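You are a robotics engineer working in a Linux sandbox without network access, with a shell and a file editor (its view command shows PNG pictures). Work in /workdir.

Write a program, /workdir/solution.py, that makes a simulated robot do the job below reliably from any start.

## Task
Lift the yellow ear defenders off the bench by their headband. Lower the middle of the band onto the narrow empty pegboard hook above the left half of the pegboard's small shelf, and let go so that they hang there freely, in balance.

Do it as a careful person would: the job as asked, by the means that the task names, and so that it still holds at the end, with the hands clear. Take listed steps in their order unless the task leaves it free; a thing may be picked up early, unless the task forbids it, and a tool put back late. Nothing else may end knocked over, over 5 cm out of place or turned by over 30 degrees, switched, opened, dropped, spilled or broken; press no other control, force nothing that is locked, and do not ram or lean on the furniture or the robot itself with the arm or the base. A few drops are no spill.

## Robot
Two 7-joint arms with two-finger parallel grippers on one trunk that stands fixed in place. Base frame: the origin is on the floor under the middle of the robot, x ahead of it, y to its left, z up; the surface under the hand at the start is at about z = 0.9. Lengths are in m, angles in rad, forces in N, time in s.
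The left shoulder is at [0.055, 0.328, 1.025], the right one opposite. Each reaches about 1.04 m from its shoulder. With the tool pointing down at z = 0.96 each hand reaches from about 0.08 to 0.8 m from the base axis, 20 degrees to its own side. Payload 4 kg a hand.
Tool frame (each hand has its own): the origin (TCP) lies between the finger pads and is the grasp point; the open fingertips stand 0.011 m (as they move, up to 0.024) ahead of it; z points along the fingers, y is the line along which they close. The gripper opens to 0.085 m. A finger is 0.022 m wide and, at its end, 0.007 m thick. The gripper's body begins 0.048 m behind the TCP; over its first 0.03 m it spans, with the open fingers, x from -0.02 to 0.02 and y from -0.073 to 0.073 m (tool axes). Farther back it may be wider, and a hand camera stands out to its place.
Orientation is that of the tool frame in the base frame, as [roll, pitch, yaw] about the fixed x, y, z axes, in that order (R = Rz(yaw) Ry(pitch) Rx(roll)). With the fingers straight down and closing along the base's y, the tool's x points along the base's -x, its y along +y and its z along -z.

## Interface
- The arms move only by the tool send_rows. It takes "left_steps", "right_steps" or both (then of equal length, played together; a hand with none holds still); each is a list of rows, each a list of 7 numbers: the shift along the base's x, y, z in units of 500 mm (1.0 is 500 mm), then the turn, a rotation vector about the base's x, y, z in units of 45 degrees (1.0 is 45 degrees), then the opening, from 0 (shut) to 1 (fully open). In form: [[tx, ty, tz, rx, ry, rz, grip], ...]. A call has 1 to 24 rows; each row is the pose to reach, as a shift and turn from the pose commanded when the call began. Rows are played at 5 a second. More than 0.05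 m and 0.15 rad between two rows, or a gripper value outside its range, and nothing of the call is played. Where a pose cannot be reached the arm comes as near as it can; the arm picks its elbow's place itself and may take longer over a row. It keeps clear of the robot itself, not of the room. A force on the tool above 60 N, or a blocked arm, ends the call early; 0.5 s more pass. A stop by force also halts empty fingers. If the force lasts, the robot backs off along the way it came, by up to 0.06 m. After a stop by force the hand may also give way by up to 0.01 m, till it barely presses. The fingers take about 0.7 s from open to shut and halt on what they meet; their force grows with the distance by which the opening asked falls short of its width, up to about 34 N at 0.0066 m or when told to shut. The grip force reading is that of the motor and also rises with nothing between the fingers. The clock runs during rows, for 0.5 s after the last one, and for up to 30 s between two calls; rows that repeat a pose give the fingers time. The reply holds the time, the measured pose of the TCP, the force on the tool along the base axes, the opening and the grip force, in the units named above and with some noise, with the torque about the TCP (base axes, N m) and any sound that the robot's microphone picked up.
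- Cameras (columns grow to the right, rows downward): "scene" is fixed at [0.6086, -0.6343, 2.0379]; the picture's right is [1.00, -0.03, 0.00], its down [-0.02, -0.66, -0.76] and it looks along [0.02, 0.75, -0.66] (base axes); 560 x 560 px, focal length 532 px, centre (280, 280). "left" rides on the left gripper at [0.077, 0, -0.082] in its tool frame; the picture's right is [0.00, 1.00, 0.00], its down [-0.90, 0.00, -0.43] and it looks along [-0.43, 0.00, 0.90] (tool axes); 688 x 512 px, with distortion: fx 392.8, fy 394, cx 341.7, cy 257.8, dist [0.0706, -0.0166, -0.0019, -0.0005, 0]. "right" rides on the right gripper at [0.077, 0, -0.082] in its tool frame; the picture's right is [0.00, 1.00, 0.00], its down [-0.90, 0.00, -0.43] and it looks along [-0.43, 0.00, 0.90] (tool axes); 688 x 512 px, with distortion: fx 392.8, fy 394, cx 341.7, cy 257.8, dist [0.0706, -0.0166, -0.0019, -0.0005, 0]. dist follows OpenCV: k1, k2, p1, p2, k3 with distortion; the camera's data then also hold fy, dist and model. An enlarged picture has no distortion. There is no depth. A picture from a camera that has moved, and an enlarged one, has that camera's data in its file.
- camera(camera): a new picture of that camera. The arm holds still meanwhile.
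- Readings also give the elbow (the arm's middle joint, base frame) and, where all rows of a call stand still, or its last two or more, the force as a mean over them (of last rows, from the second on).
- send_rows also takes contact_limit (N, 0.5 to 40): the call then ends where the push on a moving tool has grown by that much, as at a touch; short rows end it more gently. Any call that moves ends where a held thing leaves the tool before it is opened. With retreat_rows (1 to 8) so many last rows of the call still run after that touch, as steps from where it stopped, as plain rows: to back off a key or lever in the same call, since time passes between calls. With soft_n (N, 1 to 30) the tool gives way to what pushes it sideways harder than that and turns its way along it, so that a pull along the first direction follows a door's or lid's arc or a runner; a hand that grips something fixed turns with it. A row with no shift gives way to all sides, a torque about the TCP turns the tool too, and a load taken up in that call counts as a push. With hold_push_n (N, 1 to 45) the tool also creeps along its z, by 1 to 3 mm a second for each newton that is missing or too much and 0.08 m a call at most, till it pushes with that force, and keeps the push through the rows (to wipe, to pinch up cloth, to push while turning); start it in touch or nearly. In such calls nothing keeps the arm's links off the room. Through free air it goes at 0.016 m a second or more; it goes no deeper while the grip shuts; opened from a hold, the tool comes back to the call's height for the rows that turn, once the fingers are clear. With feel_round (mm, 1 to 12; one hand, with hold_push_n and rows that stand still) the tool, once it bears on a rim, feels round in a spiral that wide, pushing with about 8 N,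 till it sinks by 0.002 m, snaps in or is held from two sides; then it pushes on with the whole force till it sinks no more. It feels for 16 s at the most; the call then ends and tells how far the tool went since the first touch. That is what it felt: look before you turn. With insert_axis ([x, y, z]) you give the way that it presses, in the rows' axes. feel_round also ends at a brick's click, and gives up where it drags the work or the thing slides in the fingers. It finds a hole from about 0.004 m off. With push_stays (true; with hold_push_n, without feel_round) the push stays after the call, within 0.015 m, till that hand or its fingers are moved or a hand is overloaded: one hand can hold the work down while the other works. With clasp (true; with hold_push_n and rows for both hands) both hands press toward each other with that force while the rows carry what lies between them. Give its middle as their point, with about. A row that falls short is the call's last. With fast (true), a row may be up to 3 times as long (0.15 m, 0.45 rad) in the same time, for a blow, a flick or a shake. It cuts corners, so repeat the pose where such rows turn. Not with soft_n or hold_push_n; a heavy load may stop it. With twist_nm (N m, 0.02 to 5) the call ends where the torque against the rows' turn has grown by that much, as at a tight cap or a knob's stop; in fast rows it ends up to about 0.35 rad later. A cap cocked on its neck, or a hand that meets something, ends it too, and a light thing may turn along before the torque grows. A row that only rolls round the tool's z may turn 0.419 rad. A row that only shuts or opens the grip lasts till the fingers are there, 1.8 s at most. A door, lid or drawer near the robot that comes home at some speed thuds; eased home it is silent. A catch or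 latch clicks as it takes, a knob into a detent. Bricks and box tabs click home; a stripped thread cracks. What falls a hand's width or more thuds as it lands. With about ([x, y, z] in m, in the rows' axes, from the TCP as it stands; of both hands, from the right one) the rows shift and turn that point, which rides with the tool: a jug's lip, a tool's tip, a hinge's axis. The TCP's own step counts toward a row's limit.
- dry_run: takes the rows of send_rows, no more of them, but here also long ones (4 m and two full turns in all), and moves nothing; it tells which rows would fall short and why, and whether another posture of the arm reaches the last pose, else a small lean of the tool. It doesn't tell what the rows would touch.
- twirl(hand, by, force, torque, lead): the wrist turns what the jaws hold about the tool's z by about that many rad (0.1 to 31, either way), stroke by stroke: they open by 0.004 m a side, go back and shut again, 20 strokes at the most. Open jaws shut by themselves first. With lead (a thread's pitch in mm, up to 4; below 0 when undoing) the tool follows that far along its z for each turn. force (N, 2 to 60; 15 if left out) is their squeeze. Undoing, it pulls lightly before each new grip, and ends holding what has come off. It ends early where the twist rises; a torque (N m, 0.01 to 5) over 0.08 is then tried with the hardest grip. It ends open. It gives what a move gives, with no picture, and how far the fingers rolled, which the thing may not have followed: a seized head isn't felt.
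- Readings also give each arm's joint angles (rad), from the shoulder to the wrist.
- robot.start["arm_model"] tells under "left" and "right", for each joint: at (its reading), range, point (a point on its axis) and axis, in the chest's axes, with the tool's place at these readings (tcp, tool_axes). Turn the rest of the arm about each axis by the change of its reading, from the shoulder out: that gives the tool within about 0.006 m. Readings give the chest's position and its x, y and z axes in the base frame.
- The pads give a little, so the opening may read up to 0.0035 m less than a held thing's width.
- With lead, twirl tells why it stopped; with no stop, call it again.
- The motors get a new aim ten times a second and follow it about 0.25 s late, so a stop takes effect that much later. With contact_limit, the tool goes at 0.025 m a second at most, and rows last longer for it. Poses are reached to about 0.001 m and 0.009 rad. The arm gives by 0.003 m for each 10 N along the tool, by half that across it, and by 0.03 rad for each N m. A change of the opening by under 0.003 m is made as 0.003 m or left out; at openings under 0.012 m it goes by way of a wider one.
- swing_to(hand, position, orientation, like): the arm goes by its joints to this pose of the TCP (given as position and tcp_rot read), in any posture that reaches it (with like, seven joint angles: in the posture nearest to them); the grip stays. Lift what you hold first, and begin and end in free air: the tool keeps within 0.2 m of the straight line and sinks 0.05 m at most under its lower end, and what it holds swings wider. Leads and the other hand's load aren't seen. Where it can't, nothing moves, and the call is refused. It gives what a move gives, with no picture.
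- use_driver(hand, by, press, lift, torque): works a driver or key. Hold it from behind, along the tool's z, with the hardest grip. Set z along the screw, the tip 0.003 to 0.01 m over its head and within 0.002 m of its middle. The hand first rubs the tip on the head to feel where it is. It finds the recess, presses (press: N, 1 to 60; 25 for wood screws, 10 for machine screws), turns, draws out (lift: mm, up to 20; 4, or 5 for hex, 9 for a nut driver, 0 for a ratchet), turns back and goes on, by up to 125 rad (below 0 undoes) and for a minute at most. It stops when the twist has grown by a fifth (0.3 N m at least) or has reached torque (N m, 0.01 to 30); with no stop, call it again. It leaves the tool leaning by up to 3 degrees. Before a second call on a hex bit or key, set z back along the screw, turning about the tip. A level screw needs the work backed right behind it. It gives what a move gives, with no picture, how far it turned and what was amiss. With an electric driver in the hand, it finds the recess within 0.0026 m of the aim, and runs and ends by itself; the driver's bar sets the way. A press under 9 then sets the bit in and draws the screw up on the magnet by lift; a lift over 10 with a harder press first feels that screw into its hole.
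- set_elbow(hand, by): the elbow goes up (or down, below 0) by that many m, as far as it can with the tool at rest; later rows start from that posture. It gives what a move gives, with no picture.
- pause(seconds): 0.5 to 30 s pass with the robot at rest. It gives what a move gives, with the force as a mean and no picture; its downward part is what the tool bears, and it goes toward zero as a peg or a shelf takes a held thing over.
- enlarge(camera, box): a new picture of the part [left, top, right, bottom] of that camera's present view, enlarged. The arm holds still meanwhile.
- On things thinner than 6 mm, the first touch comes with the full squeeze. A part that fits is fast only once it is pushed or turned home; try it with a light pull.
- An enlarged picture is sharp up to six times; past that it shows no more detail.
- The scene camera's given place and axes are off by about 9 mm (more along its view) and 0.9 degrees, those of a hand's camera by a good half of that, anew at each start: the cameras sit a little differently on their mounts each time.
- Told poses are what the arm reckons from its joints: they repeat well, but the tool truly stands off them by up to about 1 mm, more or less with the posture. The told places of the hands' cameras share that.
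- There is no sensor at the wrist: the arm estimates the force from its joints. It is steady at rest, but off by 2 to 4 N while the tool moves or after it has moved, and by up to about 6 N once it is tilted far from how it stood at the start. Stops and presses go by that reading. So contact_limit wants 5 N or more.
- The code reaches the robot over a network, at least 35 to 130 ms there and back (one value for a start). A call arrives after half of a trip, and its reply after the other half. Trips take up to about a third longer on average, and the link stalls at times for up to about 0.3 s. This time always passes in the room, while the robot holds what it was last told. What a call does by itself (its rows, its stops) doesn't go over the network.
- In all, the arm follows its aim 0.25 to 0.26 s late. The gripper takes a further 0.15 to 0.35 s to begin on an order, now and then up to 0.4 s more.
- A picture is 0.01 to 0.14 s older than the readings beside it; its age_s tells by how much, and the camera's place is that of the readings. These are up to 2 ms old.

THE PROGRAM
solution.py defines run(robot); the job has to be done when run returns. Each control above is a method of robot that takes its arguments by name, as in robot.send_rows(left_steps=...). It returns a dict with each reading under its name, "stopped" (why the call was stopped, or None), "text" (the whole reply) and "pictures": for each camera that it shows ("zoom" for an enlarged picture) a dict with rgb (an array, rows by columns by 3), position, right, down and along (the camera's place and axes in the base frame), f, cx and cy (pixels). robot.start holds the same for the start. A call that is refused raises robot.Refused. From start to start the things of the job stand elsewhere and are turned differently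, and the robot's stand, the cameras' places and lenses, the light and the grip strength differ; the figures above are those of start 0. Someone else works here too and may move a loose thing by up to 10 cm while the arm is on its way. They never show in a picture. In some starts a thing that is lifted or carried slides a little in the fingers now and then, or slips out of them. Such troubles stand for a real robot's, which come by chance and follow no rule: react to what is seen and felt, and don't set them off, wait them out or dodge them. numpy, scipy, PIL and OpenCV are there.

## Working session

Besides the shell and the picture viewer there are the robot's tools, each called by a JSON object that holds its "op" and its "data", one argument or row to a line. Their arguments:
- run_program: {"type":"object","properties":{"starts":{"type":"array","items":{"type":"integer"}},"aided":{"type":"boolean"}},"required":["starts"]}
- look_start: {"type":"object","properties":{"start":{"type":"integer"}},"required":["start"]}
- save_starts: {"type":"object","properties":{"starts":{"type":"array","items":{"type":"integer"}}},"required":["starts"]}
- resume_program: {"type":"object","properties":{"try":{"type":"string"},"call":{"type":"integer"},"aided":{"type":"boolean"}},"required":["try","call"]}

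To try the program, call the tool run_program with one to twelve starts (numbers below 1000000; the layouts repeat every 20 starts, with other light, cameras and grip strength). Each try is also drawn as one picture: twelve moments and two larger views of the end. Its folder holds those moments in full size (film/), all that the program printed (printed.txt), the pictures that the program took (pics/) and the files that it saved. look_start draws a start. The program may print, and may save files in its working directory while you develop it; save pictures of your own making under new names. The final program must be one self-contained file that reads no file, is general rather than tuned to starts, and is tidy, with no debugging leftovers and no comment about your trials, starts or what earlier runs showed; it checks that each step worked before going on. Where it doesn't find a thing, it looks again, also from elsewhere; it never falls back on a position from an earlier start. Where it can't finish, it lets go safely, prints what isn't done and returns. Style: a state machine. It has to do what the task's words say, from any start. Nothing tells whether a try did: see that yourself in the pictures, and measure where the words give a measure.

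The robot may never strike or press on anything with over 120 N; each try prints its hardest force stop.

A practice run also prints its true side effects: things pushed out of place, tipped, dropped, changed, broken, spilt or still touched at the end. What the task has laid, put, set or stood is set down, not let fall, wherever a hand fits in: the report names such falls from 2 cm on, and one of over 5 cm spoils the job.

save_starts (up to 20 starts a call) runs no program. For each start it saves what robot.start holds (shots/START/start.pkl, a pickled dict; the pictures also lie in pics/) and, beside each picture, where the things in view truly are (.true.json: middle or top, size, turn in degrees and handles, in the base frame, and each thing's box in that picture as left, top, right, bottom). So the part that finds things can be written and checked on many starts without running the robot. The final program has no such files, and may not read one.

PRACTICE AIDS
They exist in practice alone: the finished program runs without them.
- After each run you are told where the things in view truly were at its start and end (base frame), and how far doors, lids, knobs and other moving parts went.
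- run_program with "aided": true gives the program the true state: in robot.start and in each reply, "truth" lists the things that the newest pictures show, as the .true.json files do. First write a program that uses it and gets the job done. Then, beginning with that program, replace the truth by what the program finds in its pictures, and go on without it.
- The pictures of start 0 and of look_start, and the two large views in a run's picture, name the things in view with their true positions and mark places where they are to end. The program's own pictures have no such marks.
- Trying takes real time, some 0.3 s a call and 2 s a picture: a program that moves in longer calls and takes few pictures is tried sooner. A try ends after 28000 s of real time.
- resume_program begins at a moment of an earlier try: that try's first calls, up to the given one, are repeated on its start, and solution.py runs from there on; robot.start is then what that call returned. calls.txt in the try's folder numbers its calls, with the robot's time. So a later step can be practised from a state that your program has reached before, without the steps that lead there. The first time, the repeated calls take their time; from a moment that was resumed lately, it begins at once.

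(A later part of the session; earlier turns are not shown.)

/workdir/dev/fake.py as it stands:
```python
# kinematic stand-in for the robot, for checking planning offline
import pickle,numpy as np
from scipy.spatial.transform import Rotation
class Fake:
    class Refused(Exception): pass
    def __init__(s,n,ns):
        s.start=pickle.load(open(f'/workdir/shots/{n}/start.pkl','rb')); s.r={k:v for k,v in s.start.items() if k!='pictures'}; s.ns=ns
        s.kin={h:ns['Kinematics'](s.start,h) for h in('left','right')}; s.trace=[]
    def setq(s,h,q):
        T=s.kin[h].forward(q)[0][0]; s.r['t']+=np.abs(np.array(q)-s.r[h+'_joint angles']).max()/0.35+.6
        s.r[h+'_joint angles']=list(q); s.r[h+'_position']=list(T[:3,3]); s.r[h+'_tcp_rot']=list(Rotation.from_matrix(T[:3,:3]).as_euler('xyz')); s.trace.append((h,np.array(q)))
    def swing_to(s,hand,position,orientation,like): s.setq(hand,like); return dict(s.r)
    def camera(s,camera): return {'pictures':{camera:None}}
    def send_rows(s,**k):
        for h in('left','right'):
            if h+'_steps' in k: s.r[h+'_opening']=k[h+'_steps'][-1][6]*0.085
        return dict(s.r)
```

```bash
cd /workdir; wc -l parts/*; cat parts/p7_plan.py
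```

```text
  107 parts/p0_head.py
  297 parts/p1_motion.py
  128 parts/p2_views.py
  199 parts/p3_board.py
  126 parts/p4_shapes.py
   99 parts/p5_defenders.py
  101 parts/p6_room.py
  120 parts/p7_plan.py
  358 parts/p8_job.py
 1535 total
# ------------------------------------------------------------------ grips

OPEN_FOR_BAND = 0.036
HOVER = 0.10  # how far back along the fingers a grip is begun
LIFT = 0.12
READY, IN_FRONT = 0.15, 0.07  # how far out from the hook's seat the band waits and is aligned
OVER_TIP = 0.028  # height over the seat at which the band passes the hook's tip
UPRIGHT = np.column_stack([-LEFT, UP, -AHEAD])

Stance = namedtuple("Stance", "cost arm body grip hovering lifted")


def band_grip(angle, slant, camera_side=1):
    """A tool pose in the defenders' frame: fingers on both faces of the band, slanted along it."""
    along = np.array([np.cos(angle), np.sin(angle), 0])
    axes = axes_from(np.sin(slant) * along - np.cos(slant) * UP, camera_side * along)
    return backed(make_pose(band_point(angle), axes), 0.009)


def hanging(hook, out=0.0, up=0.0):
    """The defenders' pose on the hook, or this far out from and over its seat."""
    return hook @ make_pose(np.array([-out, 0, up]) - UPRIGHT @ BAND_MIDDLE, UPRIGHT)


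class Planner:
    """Chooses the hand, the grip and, if need be, a spot on which to change grip."""

    def __init__(self, room, left, right, hook):
        self.room, self.left, self.right, self.hook = room, left, right, hook
        ways = grid(np.radians(np.arange(40, 71, 5)), np.radians(np.arange(10, 31, 5)))
        ways = ways[[self.reaches_hook(inverse(band_grip(*way)), spare=0.015) for way in ways]]
        if not len(ways):
            raise Setback("the hook is out of reach")
        self.hang_grips = np.array([band_grip(*way) for way in ways])
        self.hang_costs = ways @ [2, 6]
        ways = grid(np.radians(np.arange(-75, 76, 15)), np.radians(np.arange(-30, 31, 15)), [1, -1])
        self.other_grips = np.array([band_grip(*way) for way in ways])
        self.other_costs = np.abs(ways) @ [2, 6, 0] + 1.5 * (ways[:, 0] * ways[:, 2] < 0)

    def reaches_hook(self, held, spare=0.0):
        """Whether the left hand, holding the defenders so, gets them onto the hook."""
        return self.left.kin.in_reach(hanging(self.hook, -spare, OVER_TIP) @ inverse(held))

    def ready_postures(self, held):
        """Postures of the left arm that hold the defenders ready to go straight onto the hook."""
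        kin = self.left.kin
        q, _ = kin.postures(np.array([hanging(self.hook, 0, OVER_TIP) @ inverse(held)]), 120, self.left.posture)
        if not len(q):
            return q
        ready, reached = kin.solve(hanging(self.hook, READY, OVER_TIP) @ inverse(held), q)
        costs = kin.awkwardness(q) + kin.awkwardness(ready) + kin.effort(self.left.posture, ready)
        return distinct(ready[reached][np.argsort(costs[reached])])

    def _hand_gap(self, tools):
        """Gap of the hand to the fittings on its way to these tool poses, and up from them."""
        way = [tools, backed(tools, HOVER / 2), backed(tools, HOVER), shifted(tools, LIFT / 2 * UP),
               shifted(tools, LIFT * UP)]
        return self.room.fixed_gap(moved_spheres(np.array(way), hand_spheres(OPEN_FOR_BAND))).min(0)

    def _stances(self, arm, bodies, grips, costs, keep=40):
        """Ways for an arm to take these grips on defenders that lie so, and to lift them; best first."""
        bodies, grips = np.broadcast_arrays(bodies, grips)
        tools = bodies @ grips
        hands = moved_spheres(tools, hand_spheres(OPEN_FOR_BAND))
        gaps = self._hand_gap(tools)
        fits = ((gaps > 0.012) & (height_over_bench(hands) > -0.004) & arm.kin.in_reach(tools)
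                & (sphere_gap(hands, moved_spheres(bodies, DEFENDERS.cup_spheres)) > 0.002))
        costs = costs + 60 * np.maximum(0.04 - gaps, 0)
        chosen = np.flatnonzero(fits)[np.argsort(costs[fits])][:keep]
        q, index = arm.kin.postures(tools[chosen], 16, arm.home)
        if not len(q):
            return []
        index = chosen[index]
        hovering, can_hover = arm.kin.solve(backed(tools[index], HOVER), q, 10)
        lifted, can_lift = arm.kin.solve(shifted(tools[index], LIFT * UP), q, 10)
        fine = can_hover & can_lift
        for posture in (q, hovering, lifted):
            fine &= np.abs(posture - q).max(1) < 0.9
            fine &= arm.clearance_at_work(posture, OPEN_FOR_BAND) > 0.012
        costs = costs[index] + np.max([arm.kin.awkwardness(posture) for posture in (q, hovering, lifted)], axis=0)
        costs += 0.5 * arm.kin.effort(arm.posture, hovering)
        return [Stance(costs[k], arm, bodies[index[k]], grips[index[k]], hovering[k], lifted[k])
                for k in np.flatnonzero(fine)[np.argsort(costs[fine])]]

    def _either_way_up(self, arm, body, grips, costs):
        return [stance for pose in (body, body @ TURNED_OVER) for stance in self._stances(arm, pose, grips, costs)]

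    def for_hanging(self, body):
        """Stances in which the left hand takes a grip that reaches the hook."""
        return sorted(self._either_way_up(self.left, body, self.hang_grips, self.hang_costs), key=lambda s: s.cost)

    def for_moving(self, body):
        """Stances in which either hand takes any grip on the band."""
        stances = [stance for arm in (self.left, self.right)
                   for stance in self._either_way_up(arm, body, self.other_grips, self.other_costs)]
        return sorted(stances, key=lambda stance: stance.cost)

    @cached_property
    def _spots(self):
        """Poses on the bare bench from which the left hand can hang them, and their costs."""
        places = grid(np.arange(0.36, 0.65, 0.02), np.arange(-0.2, 0.25, 0.02), np.arange(12) * np.pi / 6)
        bodies = np.array([DEFENDERS.resting(np.array([x, y, 0]), yaw) for x, y, yaw in places])
        spheres = moved_spheres(bodies, DEFENDERS.spheres)
        margins = np.minimum((self.room.bare_margin(spheres[..., :3]) - 0.7 * spheres[..., 3]).min(1),
                             self.room.fixed_gap(spheres))
        bodies, costs = bodies[margins > 0.01], 60 * np.maximum(0.04 - margins[margins > 0.01], 0)
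        stances = self._stances(self.left, bodies, self.hang_grips[self.hang_costs.argmin()], costs, keep=150)
        best = {stance.body.tobytes(): stance for stance in reversed(stances)}
        return np.array([stance.body for stance in best.values()]), np.array([s.cost for s in best.values()])

    def for_setting_down(self, arm, held):
        """Stances in which an arm lays what it holds on one of those spots."""
        bodies, costs = self._spots
        if not len(bodies):
            return []
        stances = [stance for way_up in (np.eye(4), TURNED_OVER)
                   for stance in self._stances(arm, bodies @ way_up, inverse(held), costs, keep=60)]
        return sorted(stances, key=lambda stance: stance.cost)
```

```bash
cd /workdir; cat parts/p8_job.py
```

```text
# ------------------------------------------------------------------ the job

# Viewpoints: arm, the camera's place, the point that it looks at, and the rolls that will do.
ABOVE, BELOW, SIDEWAYS = (0, 0.4, -0.4), (np.pi, 2.8, -2.8), (1.57, -1.57, 1.2, -1.2)
BOARD_VIEWS = [("left", (0.33, 0.30, 1.48), (0.9, 0.10, 1.55), BELOW),
               ("left", (0.33, 0.12, 1.55), (0.9, -0.08, 1.62), BELOW),
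               ("left", (0.36, 0.25, 1.66), (0.9, 0.05, 1.52), SIDEWAYS),
               ("right", (0.33, -0.30, 1.48), (0.9, -0.10, 1.55), BELOW),
               ("right", (0.36, -0.20, 1.66), (0.9, 0.00, 1.52), SIDEWAYS)]
BENCH_VIEWS = [("left", (0.30, 0.14, 1.42), (0.60, 0.04, BENCH_Z), ABOVE),
               ("right", (0.32, -0.22, 1.40), (0.60, -0.06, BENCH_Z), ABOVE)]
HOOK_VIEWS = [("left", (-0.22, 0.15, 0.0)), ("left", (-0.22, -0.05, 0.05)), ("right", (-0.24, -0.25, -0.03))]
WATCH_PLACES = [(-0.33, -0.24, -0.08), (-0.30, -0.30, -0.05), (-0.38, -0.28, -0.12), (-0.26, -0.36, -0.08)]
ELSEWHERE = np.array([(0, 0, 0), (-0.04, 0.07, 0.05), (0.02, -0.07, 0.08), (-0.07, 0, -0.03)])

HELD_OPENINGS = 0.003, 0.02
TOUCH = 10  # N
MOST_SETBACKS = 10


class Job:
    """A state machine. Each state returns the next one, or raises Setback."""

    def __init__(self, robot):
        self.robot = robot
        self.readings = {key: value for key, value in robot.start.items() if key != "pictures"}
        self.room = Room()
        self.arms = {name: Arm(robot, name, self.readings, self.room) for name in ("left", "right")}
        self.left, self.right = self.arms.values()
        self.left.other, self.right.other = self.right, self.left
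        self.cameras = {name: Camera(name) for name in self.arms}
        self.board = self.hook = self.planner = None
        self.stance = None  # the grip that is being taken or held
        self.to_hang = False  # whether that grip is for the hook, or only to move them
        self.held = None  # the defenders' pose in the tool frame, while they are held
        self.at_hook = False
        self.visits, self.setbacks = Counter(), Counter()

    def run(self):
        state = self.survey_board
        while state:
            self.visits[state.__name__] += 1
            try:
                state = state()
            except (Setback, self.robot.Refused) as trouble:
                print(f"{state.__name__}: {trouble}")
                self.setbacks[state.__name__] += 1
                state = self._after_setback(state)

    def _after_setback(self, state):
        if state == self.give_up:
            return None
        if sum(self.setbacks.values()) >= MOST_SETBACKS:
            return self.give_up
        if state == self.survey_hook:
            return self.survey_board
        return state if state in (self.survey_board, self.survey_bench) else self.recover

    # ---- helpers

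    @property
    def arm(self):
        return self.stance.arm

    def _view(self, arm):
        picture = self.robot.camera(camera=arm.name)["pictures"][arm.name]
        return View(self.cameras[arm.name], picture, np.vstack([self.left.hand(), self.right.hand()]))

    def _views_from(self, viewpoints, attempt):
        """Pictures from those viewpoints that can be reached; each attempt looks from elsewhere."""
        views = []
        for name, eye, target, rolls in viewpoints:
            for k in range(attempt, attempt + len(ELSEWHERE)):
                if self.arms[name].look(eye + ELSEWHERE[k % len(ELSEWHERE)], target, rolls):
                    views.append(self._view(self.arms[name]))
                    break
        if len(views) < 2:
            raise Setback("too few viewpoints can be reached")
        return views

    def _hook_views(self):
        views = [self._view(arm) for arm in (self.right, self.left)]
        for view in views:
            self.board.register(view)
        return views

    def _hold(self, pose):
        self.held = inverse(self.arm.aim) @ pose
        self.arm.load = moved_spheres(self.held, DEFENDERS.spheres)
        self.room.defenders = None

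    def _forget_load(self):
        self.held, self.arm.load = None, np.empty((0, 4))

    def _still_holding(self):
        return self.held is not None and HELD_OPENINGS[0] < self.arm.opening < HELD_OPENINGS[1]

    def _check_hold(self):
        if not self._still_holding():
            raise Setback("the defenders are not in the hand")

    def _measure_held(self, views):
        """See how they sit in the fingers now."""
        self._check_hold()
        seen = DEFENDERS.follow(views, self.arm.aim @ self.held, 0.01, 0.15)
        if seen.quality > FAIR_FIT:
            self._hold(seen.pose)
        return seen.quality > FAIR_FIT

    def _measure_at_hook(self):
        if not self._measure_held(self._hook_views()):
            raise Setback("the defenders cannot be made out in the hand")
        return self.arm.aim @ self.held

    def _move_held(self, pose, **limits):
        arrived = self.arm.slide(pose @ inverse(self.held), **limits)
        self._check_hold()
        if not arrived:
            raise Setback(f"the defenders did not get to their place ({self.readings['stopped']})")

    def _let_go(self, back):
        """Open the fingers and draw them off the band."""
        if self.held is not None:
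            self.room.defenders = self.arm.aim @ self.held
            self._forget_load()
        self.arm.set_opening(OPEN_FOR_BAND)
        if not self.arm.slide(backed(self.arm.aim, back), step=0.012):
            raise Setback("the hand did not come free")

    def _close_on_band(self, body):
        self.arm.set_opening(0)
        self._hold(body)
        self._check_hold()

    def _seat_error(self, body):
        """From the hook's seat to the band's middle: towards the board, to the left, up."""
        return place(inverse(self.hook) @ body, BAND_MIDDLE)

    # ---- states: looking

    def survey_board(self):
        self.board = Board()
        for view in self._views_from(BOARD_VIEWS, self.visits["survey_board"] - 1):
            self.board.add(view)
        self.board.locate()
        self.room.set_wall(self.board)
        self.hook = Relief(self.board).hook()
        return self.survey_hook

    def survey_hook(self):
        rough = self.hook[:3, 3]
        viewpoints = [(name, place(self.hook, eye), rough, (0, 0.8, -0.8)) for name, eye in HOOK_VIEWS]
        for view in self._views_from(viewpoints, 0):
            self.board.add(view)
        self.board.calibrate()
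        self.room.set_wall(self.board)
        self.hook = Relief(self.board).hook()
        if np.linalg.norm(self.hook[:3, 3] - rough) > 0.015:
            raise Setback("the near pictures do not confirm the hook")
        self.planner = Planner(self.room, self.left, self.right, self.hook)
        return self.survey_bench

    def survey_bench(self):
        first_time = self.room.margins is None
        views = self._views_from(BENCH_VIEWS, self.setbacks["survey_bench"] + self.setbacks["choose_grip"])
        if first_time:
            self.room.find_fittings(views)
        seen = DEFENDERS.find_on_bench(views)
        if seen.quality < FAIR_FIT:
            raise Setback("the yellow ear defenders were not found on the bench")
        self.room.defenders = DEFENDERS.settled(views, seen)
        if first_time:
            self.room.chart_bare(views)
        return self.choose_grip

    # ---- states: at the bench

    def choose_grip(self):
        stances = self.planner.for_hanging(self.room.defenders)
        self.to_hang = bool(stances)
        if not stances:
            stances = [stance for stance in self.planner.for_moving(self.room.defenders)[:40]]
        if not stances:
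            raise Setback("no hand can get at the headband")
        arm = stances[0].arm
        arm.other.go_home()
        arm.set_opening(OPEN_FOR_BAND)
        stances = [stance for stance in stances if stance.arm is arm]
        self.stance = stances[arm.swing([stance.hovering for stance in stances])]
        return self.reach_for_band

    def reach_for_band(self):
        """Look once more, since they may have been moved, and put the fingers astride the band."""
        views = [self._view(self.arm)]
        seen = DEFENDERS.follow(views, self.stance.body, 0.02, 0.2)
        if seen.quality < FAIR_FIT:
            raise Setback("the defenders are no longer where they lay")
        body = self.room.defenders = DEFENDERS.settled(views, seen)
        shift, angle = apart(body, self.stance.body)
        if shift > 0.012 or angle > 0.15:
            if self.visits["choose_grip"] > MOST_SETBACKS:
                raise Setback("the defenders do not stay in place")
            return self.choose_grip
        tool = body @ self.stance.grip
        if not (self.arm.slide(backed(tool, 0.06)) and self.arm.slide(tool, contact_limit=TOUCH)):
            raise Setback("the fingers did not get round the band")
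        return self.grasp

    def grasp(self):
        body = self.room.defenders
        seen = DEFENDERS.fit([self._view(self.arm)], body)
        in_fingers = place(inverse(self.arm.tool) @ seen.pose, self.stance.grip[:3, 3])
        if seen.quality < FAIR_FIT or np.linalg.norm(in_fingers) > 0.009:
            raise Setback("the band is not between the fingers")
        self._close_on_band(body)
        return self.lift

    def lift(self):
        self._move_held(shifted(self.arm.aim @ self.held, LIFT * UP), step=0.012)
        self._measure_held([self._view(self.arm)])
        return self.carry if self.to_hang and self.planner.reaches_hook(self.held) else self.set_down

    def set_down(self):
        """Lay them on a bare spot, turned so that the left hand can take the grip for the hook."""
        stances = self.planner.for_setting_down(self.arm, self.held)
        if not stances:
            raise Setback("there is no spot to lay the defenders on")
        body = stances[self.arm.swing([stance.lifted for stance in stances], self._check_hold)].body
        self._measure_held([self._view(self.arm)])
        self._move_held(shifted(body, 0.025 * UP), step=0.012)
        self.arm.slide(shifted(body, -0.003 * UP) @ inverse(self.held), contact_limit=6)
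        self._check_hold()
        if height_over_bench(moved_spheres(self.arm.tool, self.arm.load)) > 0.012:
            raise Setback("the defenders did not come down to the bench")
        self._let_go(HOVER)
        self.room.defenders = body
        return self.choose_grip

    # ---- states: at the hook

    def carry(self):
        self.left.swing(self.planner.ready_postures(self.held), self._check_hold)
        return self.line_up

    def line_up(self):
        """Set the right camera to watch, and bring the band square in front of the hook."""
        attempt = self.setbacks["line_up"]
        places = WATCH_PLACES[attempt % len(WATCH_PLACES):] + WATCH_PLACES
        target = place(self.hook, [-0.05, 0, -0.06])
        if not any(self.right.look(place(self.hook, eye), target, ABOVE) for eye in places):
            raise Setback("the right camera cannot get a view of the hook")
        self._measure_at_hook()
        if not self.planner.reaches_hook(self.held):
            return self.set_down
        self._move_held(hanging(self.hook, READY, OVER_TIP))
        self.at_hook = True
        self._move_held(hanging(self.hook, IN_FRONT, OVER_TIP), step=0.012)
        return self.pass_tip

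    def pass_tip(self):
        self._measure_at_hook()
        self._move_held(hanging(self.hook, IN_FRONT, OVER_TIP))
        self._move_held(hanging(self.hook, 0, OVER_TIP), contact_limit=TOUCH)
        return self.lower

    def lower(self):
        """Lower the band's middle until the hook takes up weight."""
        self._measure_at_hook()
        self._move_held(hanging(self.hook, 0, 0.008), contact_limit=TOUCH)
        unloaded = None
        for height in np.arange(0.006, -0.0045, -0.001):
            self._move_held(hanging(self.hook, 0, height))
            force = self.arm.upward_force()
            unloaded = force if unloaded is None else min(unloaded, force)
            if force - unloaded > 2.5:
                break
        else:
            raise Setback("the hook did not take up the weight")
        error = self._seat_error(self._measure_at_hook())
        if (np.abs(error) < [0.005, 0.003, 0.007]).all():
            return self.release
        if self.visits["lower"] > MOST_SETBACKS:
            raise Setback("the band's middle does not come onto the hook")
        self._move_held(shifted(self.arm.aim @ self.held, 0.008 * UP))
        return self.lower

    def release(self):
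        self._let_go(0.12)
        return self.inspect

    def inspect(self):
        """See that they hang by the band's middle, upright and at rest."""
        self.left.wait(3)
        seen = DEFENDERS.follow(self._hook_views(), hanging(self.hook), 0.012, 0.2)
        error = self._seat_error(seen.pose)
        if seen.quality < FAIR_FIT or np.linalg.norm(error) > 0.06:
            self.at_hook = False
            raise Setback("the defenders do not hang on the hook")
        self.room.defenders = seen.pose
        lean = np.arccos(seen.pose[2, 1])
        if abs(error[0]) < 0.012 and abs(error[1]) < 0.006 and lean < 0.14:
            print(f"Done: the defenders hang on the hook, {1000 * abs(error[1]):.1f} mm off the band's middle.")
            return None
        if self.visits["retake"] >= 2:
            print("Not done: the defenders hang on the hook, but not in balance.")
            return None
        return self.retake

    def retake(self):
        """Take the hanging band again and lift it off the wire."""
        body = self.room.defenders
        tool = body @ self.planner.hang_grips[self.planner.hang_costs.argmin()]
        if not (self.left.slide(backed(tool, 0.06)) and self.left.slide(tool, contact_limit=TOUCH)):
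            raise Setback("the fingers did not get round the hanging band")
        self._close_on_band(body)
        self._move_held(shifted(body, 0.01 * UP), contact_limit=TOUCH)
        return self.lower

    # ---- states: trouble

    def _leave_hook(self):
        """Take the held defenders up over the hook's tip, and out."""
        body = self.arm.aim @ self.held
        error = self._seat_error(body)
        body = shifted(body, (OVER_TIP - error[2]) * UP)
        self._move_held(body, contact_limit=2 * TOUCH)
        self._move_held(shifted(body, -(READY + error[0]) * self.hook[:3, 0]), contact_limit=2 * TOUCH)
        self.at_hook = False

    def recover(self):
        """Get the hand into free air, and go on from where the defenders are."""
        if self.stance is None:
            return self.survey_bench
        self.arm.wait(1)
        if self._still_holding():
            if self.at_hook:
                self._leave_hook()
            elif height_over_bench(moved_spheres(self.arm.tool, self.arm.load)) < LIFT / 2:
                self._move_held(shifted(self.arm.aim @ self.held, LIFT / 2 * UP), contact_limit=2 * TOUCH)
            return self.carry if self.to_hang and self.setbacks["carry"] < 2 else self.set_down
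        self._forget_load()
        if self.at_hook:
            self._let_go(0.1 if self._seat_error(self.arm.tool)[0] > -0.1 else 0)
            return self.inspect
        self._let_go(np.clip(BENCH_Z + 0.13 - self.arm.tool[2, 3], 0, HOVER))
        return self.survey_bench

    def give_up(self):
        print("Not done: the ear defenders are not hanging on the hook.")
        if self.stance and self._still_holding():
            if self.at_hook:
                self._leave_hook()
            self.set_down()
        return None


def run(robot):
    Job(robot).run()
```

```bash
cd /workdir; cat parts/p0_head.py parts/p1_motion.py; cat dev/t11.py; cat dev/t12.py
```

```text
"""Hang the yellow ear defenders on the narrow, empty pegboard hook.

The hand cameras calibrate themselves on the pegboard's holes and measure the hook,
the bench fittings and the defenders. The hook is near the end of the left arm's
reach, so that hand has to hold the band at a slant, beside its middle. Where it
cannot take this grip at once, a hand first lays the defenders on a bare spot where
it can. The right camera then guides the band's middle onto the hook.

Poses are 4 x 4 matrices in the base frame; lengths are in m, angles in rad.
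"""
import itertools
from collections import Counter, namedtuple
from functools import cached_property

import cv2
import numpy as np
from scipy import ndimage
from scipy.spatial import cKDTree
from scipy.spatial.transform import Rotation
from scipy.special import expit

AHEAD, LEFT, UP = np.eye(3)
BENCH_Z = 0.9
FULL_OPENING = 0.085


class Setback(Exception):
    """A step did not work; the state machine decides how to go on."""


# ------------------------------------------------------------------ geometry

def unit(v):
    v = np.asarray(v, float)
    return v / np.linalg.norm(v, axis=-1, keepdims=True)


def turn(rotvec):
    return Rotation.from_rotvec(rotvec).as_matrix()


def make_pose(position, axes=np.eye(3)):
    pose = np.eye(4)
    pose[:3, :3], pose[:3, 3] = axes, position
    return pose


def axes_from(z, towards_x):
    z = unit(z)
    x = unit(towards_x - z * np.dot(towards_x, z))
    return np.column_stack([x, np.cross(z, x), z])


def inverse(pose):
    return np.linalg.inv(pose)


def place(pose, points):
    """Points given in a frame, or in each of a stack of frames, in the base frame."""
    points = np.asarray(points, float)
    if points.ndim == 1:
        return pose[..., :3, :3] @ points + pose[..., :3, 3]
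    return points @ np.swapaxes(pose[..., :3, :3], -1, -2) + pose[..., None, :3, 3]


def shifted(pose, by):
    moved = pose.copy()
    moved[..., :3, 3] += by
    return moved


def backed(pose, distance):
    """A tool pose drawn back along the fingers."""
    return shifted(pose, -distance * pose[..., :3, 2])


def difference(start, end):
    """Shift and rotation vector that lead from one pose to another."""
    rotation = end[..., :3, :3] @ np.swapaxes(start[..., :3, :3], -1, -2)
    return end[..., :3, 3] - start[..., :3, 3], Rotation.from_matrix(rotation).as_rotvec()


def apart(first, second):
    """Distance and angle between two poses."""
    return tuple(np.linalg.norm(part) for part in difference(first, second))


def grid(*ranges):
    return np.stack(np.meshgrid(*ranges, indexing="ij"), -1).reshape(-1, len(ranges))


def nudge(six):
    """A pose from a shift and a rotation vector."""
    return make_pose(six[:3], turn(six[3:]))


def robust_fit(misfit, spread, rounds, start=None):
    """Unknowns, expected within `spread` of zero, that make the misfits (noise 1) small."""
    x = np.zeros(len(spread)) if start is None else start / spread
    for _ in range(rounds):
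        errors = misfit(x * spread)
        rates = np.array([misfit((x + step) * spread) - errors for step in 1e-4 * np.eye(len(x))]) / 1e-4
        weighted = rates / (1 + (errors / max(1, 3 * np.median(np.abs(errors)))) ** 2)
        x = x - np.linalg.solve(weighted @ rates.T + np.eye(len(x)), weighted @ errors + x)
    return x * spread


# ------------------------------------------------------------------ arms and room

CAMERA_IN_TOOL = make_pose([0.077, 0, -0.082], axes_from([-0.431, 0, 0.902], LEFT))
WRIST_BEHIND_TCP = 0.31
WRIST_REACH = 0.728
JOINT_MARGIN = 0.12
SWING_MARGIN = 0.025


def hand_spheres(opening):
    """Rows of x, y, z, radius that enclose gripper, camera and wrist, in tool axes."""
    half = opening / 2
    one_side = [(x, half + 0.003, z, 0.005) for x in (-0.006, 0.006) for z in (0.019, 0.004)]
    one_side += [(0, half + 0.006, -0.010, 0.013), (0, half + 0.010, -0.034, 0.021),
                 (0, half / 2 + 0.032, -0.062, 0.023), (0, 0.028, -0.095, 0.030),
                 (0.058, 0.026, -0.152, 0.026), (-0.042, 0.012, -0.102, 0.024)]
    middle = [(0, 0, -0.070, 0.028), (0, 0, -0.125, 0.042), (0.084, 0, -0.097, 0.025),
              (0.052, 0, -0.110, 0.014), (0, 0, -0.170, 0.048), (0, 0, -0.215, 0.050),
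              (0, 0, -0.262, 0.055)]
    return np.vstack([one_side, np.array(one_side) * [1, -1, 1, 1], middle])


def moved_spheres(pose, spheres):
    centres = place(pose, spheres[..., :3])
    radii = np.broadcast_to(spheres[..., 3:], centres.shape[:-1] + (1,))
    return np.concatenate([centres, radii], -1)


def sphere_gap(first, second):
    """Least gap between two sets of spheres, for each entry of a stack."""
    a, b = first[..., :3], second[..., :3]
    squares = ((a * a).sum(-1)[..., :, None] + (b * b).sum(-1)[..., None, :]
               - 2 * a @ np.swapaxes(b, -1, -2))
    gaps = np.sqrt(np.maximum(squares, 0)) - first[..., :, None, 3] - second[..., None, :, 3]
    return gaps.min((-1, -2))


def box_gap(spheres, boxes):
    """Least gap between spheres and boxes (pairs of a low and a high corner)."""
    least = np.full(spheres.shape[:-2], np.inf)
    for low, high in boxes:
        beyond = np.maximum(low - spheres[..., :3], spheres[..., :3] - high)
        gaps = np.linalg.norm(np.maximum(beyond, 0), axis=-1) + np.minimum(beyond.max(-1), 0)
        least = np.minimum(least, (gaps - spheres[..., 3]).min(-1))
    return least


def distinct(postures):
    """The postures in their order, without those that are close to an earlier one."""
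    kept = []
    for posture in postures:
        if all(np.abs(posture - earlier).max() > 0.5 for earlier in kept):
            kept.append(posture)
    return kept


class Kinematics:
    """Forward and inverse kinematics of one arm, for many postures at once."""

    def __init__(self, start, name):
        model = start["arm_model"][name]
        chest = make_pose(start["chest position"], np.transpose(start["chest axes"]))
        self.zero = np.array(model["at"])
        self.low, self.high = np.transpose(model["range"])
        self.points = place(chest, model["point"])
        self.axes = unit(model["axis"]) @ chest[:3, :3].T
        self.skews = np.array([np.cross(np.eye(3), axis) for axis in self.axes])
        tool_axes = Rotation.from_matrix(np.transpose(model["tool_axes"])).as_matrix()
        self.tool = chest @ make_pose(model["tcp"], tool_axes)
        self.seeds = np.random.default_rng(0).uniform(self.low, self.high, (200, 7)) * 0.8

    def forward(self, postures):
        """Tool poses, joint points and joint axes."""
        angles = (np.atleast_2d(postures) - self.zero)[:, :, None, None]
        turns = np.eye(3) + np.sin(angles) * self.skews + (1 - np.cos(angles)) * (self.skews @ self.skews)
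        link = np.tile(np.eye(4), (len(angles), 1, 1))
        points, axes = [], []
        for j in range(7):
            points.append(place(link, self.points[j]))
            axes.append(link[:, :3, :3] @ self.axes[j])
            link[:, :3, :3] = link[:, :3, :3] @ turns[:, j]
            link[:, :3, 3] = points[-1] - link[:, :3, :3] @ self.points[j]
        return link @ self.tool, np.stack(points, 1), np.stack(axes, 1)

    def solve(self, goals, seeds, rounds=25):
        """Postures near the seeds for the tool poses, and which of them get there."""
        q = np.array(np.atleast_2d(seeds), float)
        for _ in range(rounds):
            tools, points, axes = self.forward(q)
            shift, rotvec = difference(tools, goals)
            error = np.hstack([shift, 0.3 * rotvec])
            rates = np.concatenate([np.cross(axes, tools[:, None, :3, 3] - points), 0.3 * axes], 2)
            damping = (0.1 * (error ** 2).sum(1) + 1e-5)[:, None, None] * np.eye(6)
            normal = np.swapaxes(rates, 1, 2) @ rates + damping
            step = (rates @ np.linalg.solve(normal, error[:, :, None]))[:, :, 0]
            q = q + step / np.maximum(1, 2 * np.abs(step).max(1, keepdims=True))
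            q = np.clip(q, self.low + JOINT_MARGIN, self.high - JOINT_MARGIN)
        return q, np.linalg.norm(error, axis=1) < 5e-4

    def in_reach(self, goals):
        wrists = backed(goals, WRIST_BEHIND_TCP)[..., :3, 3]
        return np.linalg.norm(wrists - self.points[1], axis=-1) < WRIST_REACH

    def postures(self, goals, tries, near):
        """Postures that reach any of the tool poses, and the index of each one's pose."""
        seeds = np.vstack([near, self.seeds[:tries - 1]])
        index = np.repeat(np.flatnonzero(self.in_reach(goals)), tries)
        if not len(index):
            return np.empty((0, 7)), index
        q, reached = self.solve(goals[index], np.tile(seeds, (len(index) // tries, 1)))
        return q[reached], index[reached]

    def awkwardness(self, postures):
        """Cost of joints near their ends and of a low or far-flung elbow."""
        slack = np.minimum(postures - self.low, self.high - postures)
        elbows = self.forward(postures)[1][:, 3] - self.points[1]
        return (3 * np.maximum(0.6 - slack, 0).sum(1) - 6 * elbows[:, 2]
                + 20 * np.maximum(-0.05 - elbows[:, 0], 0))

    def effort(self, first, second):
        """Cost of straight swings between postures: joint travel and the tool's way."""
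        first, second = np.broadcast_arrays(np.atleast_2d(first), np.atleast_2d(second))
        way = np.stack([self.forward(q)[0][:, :3, 3] for q in np.linspace(first, second, 6)])
        length = np.linalg.norm(np.diff(way, axis=0), axis=2).sum(0)
        return 0.4 * np.linalg.norm(second - first, axis=1) + 4 * length


class Arm:
    """One arm: its readings, what it carries, and its checked movements."""

    def __init__(self, robot, name, readings, room):
        self.robot, self.name = robot, name
        self.readings, self.room = readings, room
        self.kin = Kinematics(robot.start, name)
        self.other = None
        self.home = self.posture
        self.aim = self.tool
        self.grip = 1.0
        self.load = np.empty((0, 4))

    @property
    def tool(self):
        axes = Rotation.from_euler("xyz", self.readings[self.name + "_tcp_rot"]).as_matrix()
        return make_pose(self.readings[self.name + "_position"], axes)

    @property
    def posture(self):
        return np.array(self.readings[self.name + "_joint angles"])

    @property
    def opening(self):
        return self.readings[self.name + "_opening"]

    def hand(self):
        return moved_spheres(self.tool, hand_spheres(self.opening))

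    def spheres(self, postures, hand):
        """Spheres of the arm in these postures, and their gaps between hand and upper arm."""
        def link(start, end):
            centres = np.linspace(start, end, 7, axis=1)
            return np.concatenate([centres, np.full((len(centres), 7, 1), 0.062)], 2)

        tools, joints, _ = self.kin.forward(postures)
        upper, fore = link(joints[:, 1], joints[:, 3]), link(joints[:, 3], joints[:, 5])
        hand = moved_spheres(tools, hand)
        return np.concatenate([upper[:, 2:], fore, hand], 1), sphere_gap(hand, upper)

    def _carried(self):
        return np.vstack([hand_spheres(self.opening), self.load])

    def clearance(self, postures):
        """Gap of each posture to the room, the arm itself and the other arm."""
        spheres, own = self.spheres(postures, self._carried())
        other = self.other.spheres(self.other.posture, self.other._carried())[0][0]
        return np.min([own, self.room.gap(spheres), sphere_gap(spheres, other) - 0.02], axis=0)

    def clearance_at_work(self, postures, opening):
        """The same for the bare hand down at the bench, with the other arm at home."""
        spheres, own = self.spheres(postures, hand_spheres(opening))
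        other = self.other.spheres(self.other.home, hand_spheres(FULL_OPENING))[0][0]
        return np.min([own, self.room.fixed_gap(spheres), sphere_gap(spheres, other) - 0.03], axis=0)

    def _is_free(self, start, end, least):
        steps = int(np.abs(end - start).max() / 0.03) + 2
        way = np.linspace(start, end, steps)
        from_ends = np.minimum(np.abs(way - start).max(1), np.abs(way - end).max(1))
        needed = np.minimum(SWING_MARGIN, least + 0.04 * from_ends)
        return all((self.clearance(way[part]) >= needed[part]).all()
                   for part in (slice(None, None, 6), slice(None)))

    def _route(self, goal):
        """Postures that lead to the goal past all obstacles; none if there is no such way."""
        start = self.posture
        least = self.clearance([start, goal]).min() - 0.004
        if self._is_free(start, goal, least):
            return [goal]
        rng = np.random.default_rng(1)
        vias = start + rng.random((2500, 1)) * (goal - start)
        vias += rng.normal(size=vias.shape) * rng.uniform(0.1, 0.8, (len(vias), 1))
        vias = np.clip(vias, self.kin.low + 2 * JOINT_MARGIN, self.kin.high - 2 * JOINT_MARGIN)
        vias = vias[self.clearance(vias) > SWING_MARGIN]
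        if len(vias):
            order = np.argsort(self.kin.effort(start, vias) + self.kin.effort(vias, goal))
            for via in vias[order[:300]]:
                if self._is_free(start, via, least) and self._is_free(via, goal, least):
                    return [via, goal]
        return []

    def _take(self, reply):
        self.readings.update({key: value for key, value in reply.items() if key != "pictures"})
        return reply["stopped"]

    def _swing_straight(self, end, watch):
        start = self.posture
        pieces = int(np.abs(end - start).max() / 0.9) + 1
        for q in np.linspace(start, end, pieces + 1)[1:]:
            goal = self.kin.forward(q)[0][0]
            stopped = self._take(self.robot.swing_to(
                hand=self.name, position=goal[:3, 3].tolist(), like=q.tolist(),
                orientation=Rotation.from_matrix(goal[:3, :3]).as_euler("xyz").tolist()))
            self.aim = self.tool if stopped else goal
            if stopped:
                raise Setback(f"the {self.name} arm was stopped: {stopped}")
            if watch:
                watch()

    def _try_swing(self, goals, watch=None):
        tried = []
        for index, goal in enumerate(goals):
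            if len(tried) == 8:
                break
            if len(distinct(tried + [goal])) == len(tried):
                continue
            tried.append(goal)
            route = self._route(goal)
            try:
                for q in route:
                    self._swing_straight(q, watch)
            except self.robot.Refused:
                continue
            if route:
                return index
        return None

    def swing(self, goals, watch=None):
        """Go by the joints to the first of these postures to which there is a way; give its index."""
        index = self._try_swing(goals, watch)
        if index is None:
            raise Setback(f"the {self.name} arm finds no free way")
        return index

    def go_home(self):
        home = self.kin.forward(self.home)[0]
        if apart(self.tool, home[0])[0] > 0.02:
            self.swing([self.home] + self.ranked_postures(home))

    def ranked_postures(self, goals, least=SWING_MARGIN):
        """Postures for any of the tool poses that keep clear of everything, best first."""
        q, _ = self.kin.postures(np.array(goals), max(200 // len(goals), 30), self.posture)
        if len(q):
            q = q[self.clearance(q) > least]
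        if len(q):
            q = q[np.argsort(self.kin.effort(self.posture, q) + self.kin.awkwardness(q))]
        return distinct(q)

    def look(self, eye, target, rolls):
        """Aim the hand camera, if there is a way; at roll 0 it rides above the gripper."""
        axes = axes_from(np.subtract(target, eye), np.cross(np.subtract(target, eye), UP))
        cameras = [make_pose(eye, axes @ turn([0, 0, roll]) @ turn([-0.15, 0, 0])) for roll in rolls]
        return self._try_swing(self.ranked_postures(cameras @ inverse(CAMERA_IN_TOOL))) is not None

    def slide(self, goal, step=0.02, **limits):
        """Move the tool along a straight line. Tells whether it arrived."""
        shift, rotvec = difference(self.aim, goal)
        count = int(max(np.linalg.norm(shift) / step, np.linalg.norm(rotvec) / 0.06)) + 1
        whole = np.concatenate([shift / 0.5, rotvec / (np.pi / 4)])
        for done in range(0, count, 24):
            rows = [(whole * (k + 1) / count).tolist() + [self.grip] for k in range(min(24, count - done))]
            if self._take(self.robot.send_rows(**{self.name + "_steps": rows}, **limits)):
                break
        distance, angle = apart(self.tool, goal)
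        arrived = not self.readings["stopped"] and distance < 0.005 and angle < 0.04
        self.aim = goal if arrived else self.tool
        return arrived

    def set_opening(self, opening):
        self.grip = float(opening / FULL_OPENING)
        self._take(self.robot.send_rows(**{self.name + "_steps": [[0.0] * 6 + [self.grip]] * 3}))

    def wait(self, seconds):
        self._take(self.robot.pause(seconds=seconds))

    def upward_force(self):
        self.wait(0.6)
        return self.readings[self.name + "_contact_force"][2]


from ns import *
from fake import Fake
import sys
def setup(n):
    f=Fake(n,globals()); J=Job(f); tr=json.load(open(glob.glob(f'/workdir/shots/{n}/pics/*scene.true.json')[0]))
    dy=0.05 if n in(6,8,15) else 0
    J.hook=make_pose([0.828,0.064+dy,1.603]); J.room.wall=0.878
    p=np.array([0.555,0.162+dy,0.9]); s=np.array([0.631,-0.223+dy,0.9])
    J.room.fittings=np.vstack([p+PRESS_BODY,p+PRESS_RAM_AND_LEVER,s+SEALER_BODY,s+SEALER_SWITCH_AND_PAD])
    c=grid(J.room.xs,J.room.ys); taken=((c[:,0]>.39)&(c[:,0]<.44)&(c[:,1]>-0.03+dy)&(c[:,1]<.2))|(c[:,1]<-.15+dy)|(c[:,0]<.27)
    J.room.margins=ndimage.distance_transform_edt(~taken.reshape(len(J.room.xs),-1))*.005
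    J.planner=Planner(J.room,J.left,J.right,J.hook)
    return f,J,tr
def lying(h,yaw):
    P=DEFENDERS.resting(np.zeros(3),np.radians(yaw)); P[:2,3]+=(np.array(h)-place(P,band_point(0)))[:2]; return P
def gname(g):
    p=backed(g,-0.009)[:3,3]; a=np.arctan2(-p[0]/.0539,p[1]/.0556); t=np.array([np.cos(a),np.sin(a),0]); return int(round(np.degrees(a))),int(round(np.degrees(np.arcsin(g[:3,2]@t)))),int(np.sign(g[:3,0]@t))
def play(f,J,body):
    J.room.defenders=body; out=[]
    for name,eye,at,rolls in BENCH_VIEWS: assert J.arms[name].look(eye,at,rolls)
    for k in range(3):
        t=time.time(); t0=f.r['t']; J.choose_grip(); s=J.stance; a=s.arm
        out.append(f'{a.name[0]}{gname(s.grip)} c{s.cost:.1f} gap{J.planner._hand_gap(s.body@s.grip):.3f} cpu{time.time()-t:.1f} t{f.r["t"]-t0:.0f}')
        f.setq(a.name,s.lifted); f.r[a.name+'_opening']=0.012; a._take(dict(f.r)); a.aim=a.tool; J._hold(shifted(s.body,LIFT*UP)); t=time.time(); t0=f.r['t']
        if J.to_hang:
            J.carry(); out.append(f'carry cpu{time.time()-t:.1f} t{f.r["t"]-t0:.0f} {a.posture.round(1)}')
            out.append(str([J.right.look(place(J.hook,e),place(J.hook,[-.05,0,-.06]),(0,.4,-.4)) for e in WATCH_PLACES[:1]])); break
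        st=J.planner.for_setting_down(a,J.held); d=st[a.swing([x.lifted for x in st])]
        out.append(f'put {place(d.body,CUPS_MIDDLE/2)[:2].round(2)} {np.degrees(np.arctan2(d.body[1,0],d.body[0,0])):.0f} cpu{time.time()-t:.1f} t{f.r["t"]-t0:.0f}')
        f.setq(a.name,d.hovering); f.r[a.name+'_opening']=0.036; a._take(dict(f.r)); a.aim=a.tool; J._forget_load(); J.room.defenders=d.body
    return out
if __name__=='__main__':
  for n in range(20):
    f,J,tr=setup(n)
    T=[t for t in (tr if isinstance(tr,list) else tr['things']) if 'handles' in t and 'ear' in t['name']]
    if not T: print(n,'hidden'); continue
    try: print(n,T[0]['yaw'],' | '.join(play(f,J,lying(T[0]['handles'][0],T[0]['yaw']))))
    except Setback as e: print(n,'FAIL',e)
from t11 import *
for n in (5,2,6):
  f,J,tr=setup(n); T=[t for t in (tr if isinstance(tr,list) else tr['things']) if 'handles' in t and 'ear' in t['name']][0]; body=lying(T['handles'][0],T['yaw']); print(n,T['handles'])
  rows=[]
  for phi in range(-100,101,10):
   for b in range(-45,46,5):
    for side in (1,-1):
        tool=body@band_grip(np.radians(phi),np.radians(b),side); H=moved_spheres(tool,hand_spheres(.036))
        g=J.planner._hand_gap(tool); c=sphere_gap(H,moved_spheres(body,DEFENDERS.cup_spheres)); h=height_over_bench(H)
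        r=[np.linalg.norm(backed(tool,.31+d)[:3,3]-a.kin.points[1]) for a in(J.left,J.right) for d in(0,.1)]
        if c>0 and min(r[0],r[2])<0.728: rows.append((g,phi,b,side,c,h,*r))
  rows.sort(reverse=True)
  for r in rows[:9]: print('  ',np.round(r,3))
```

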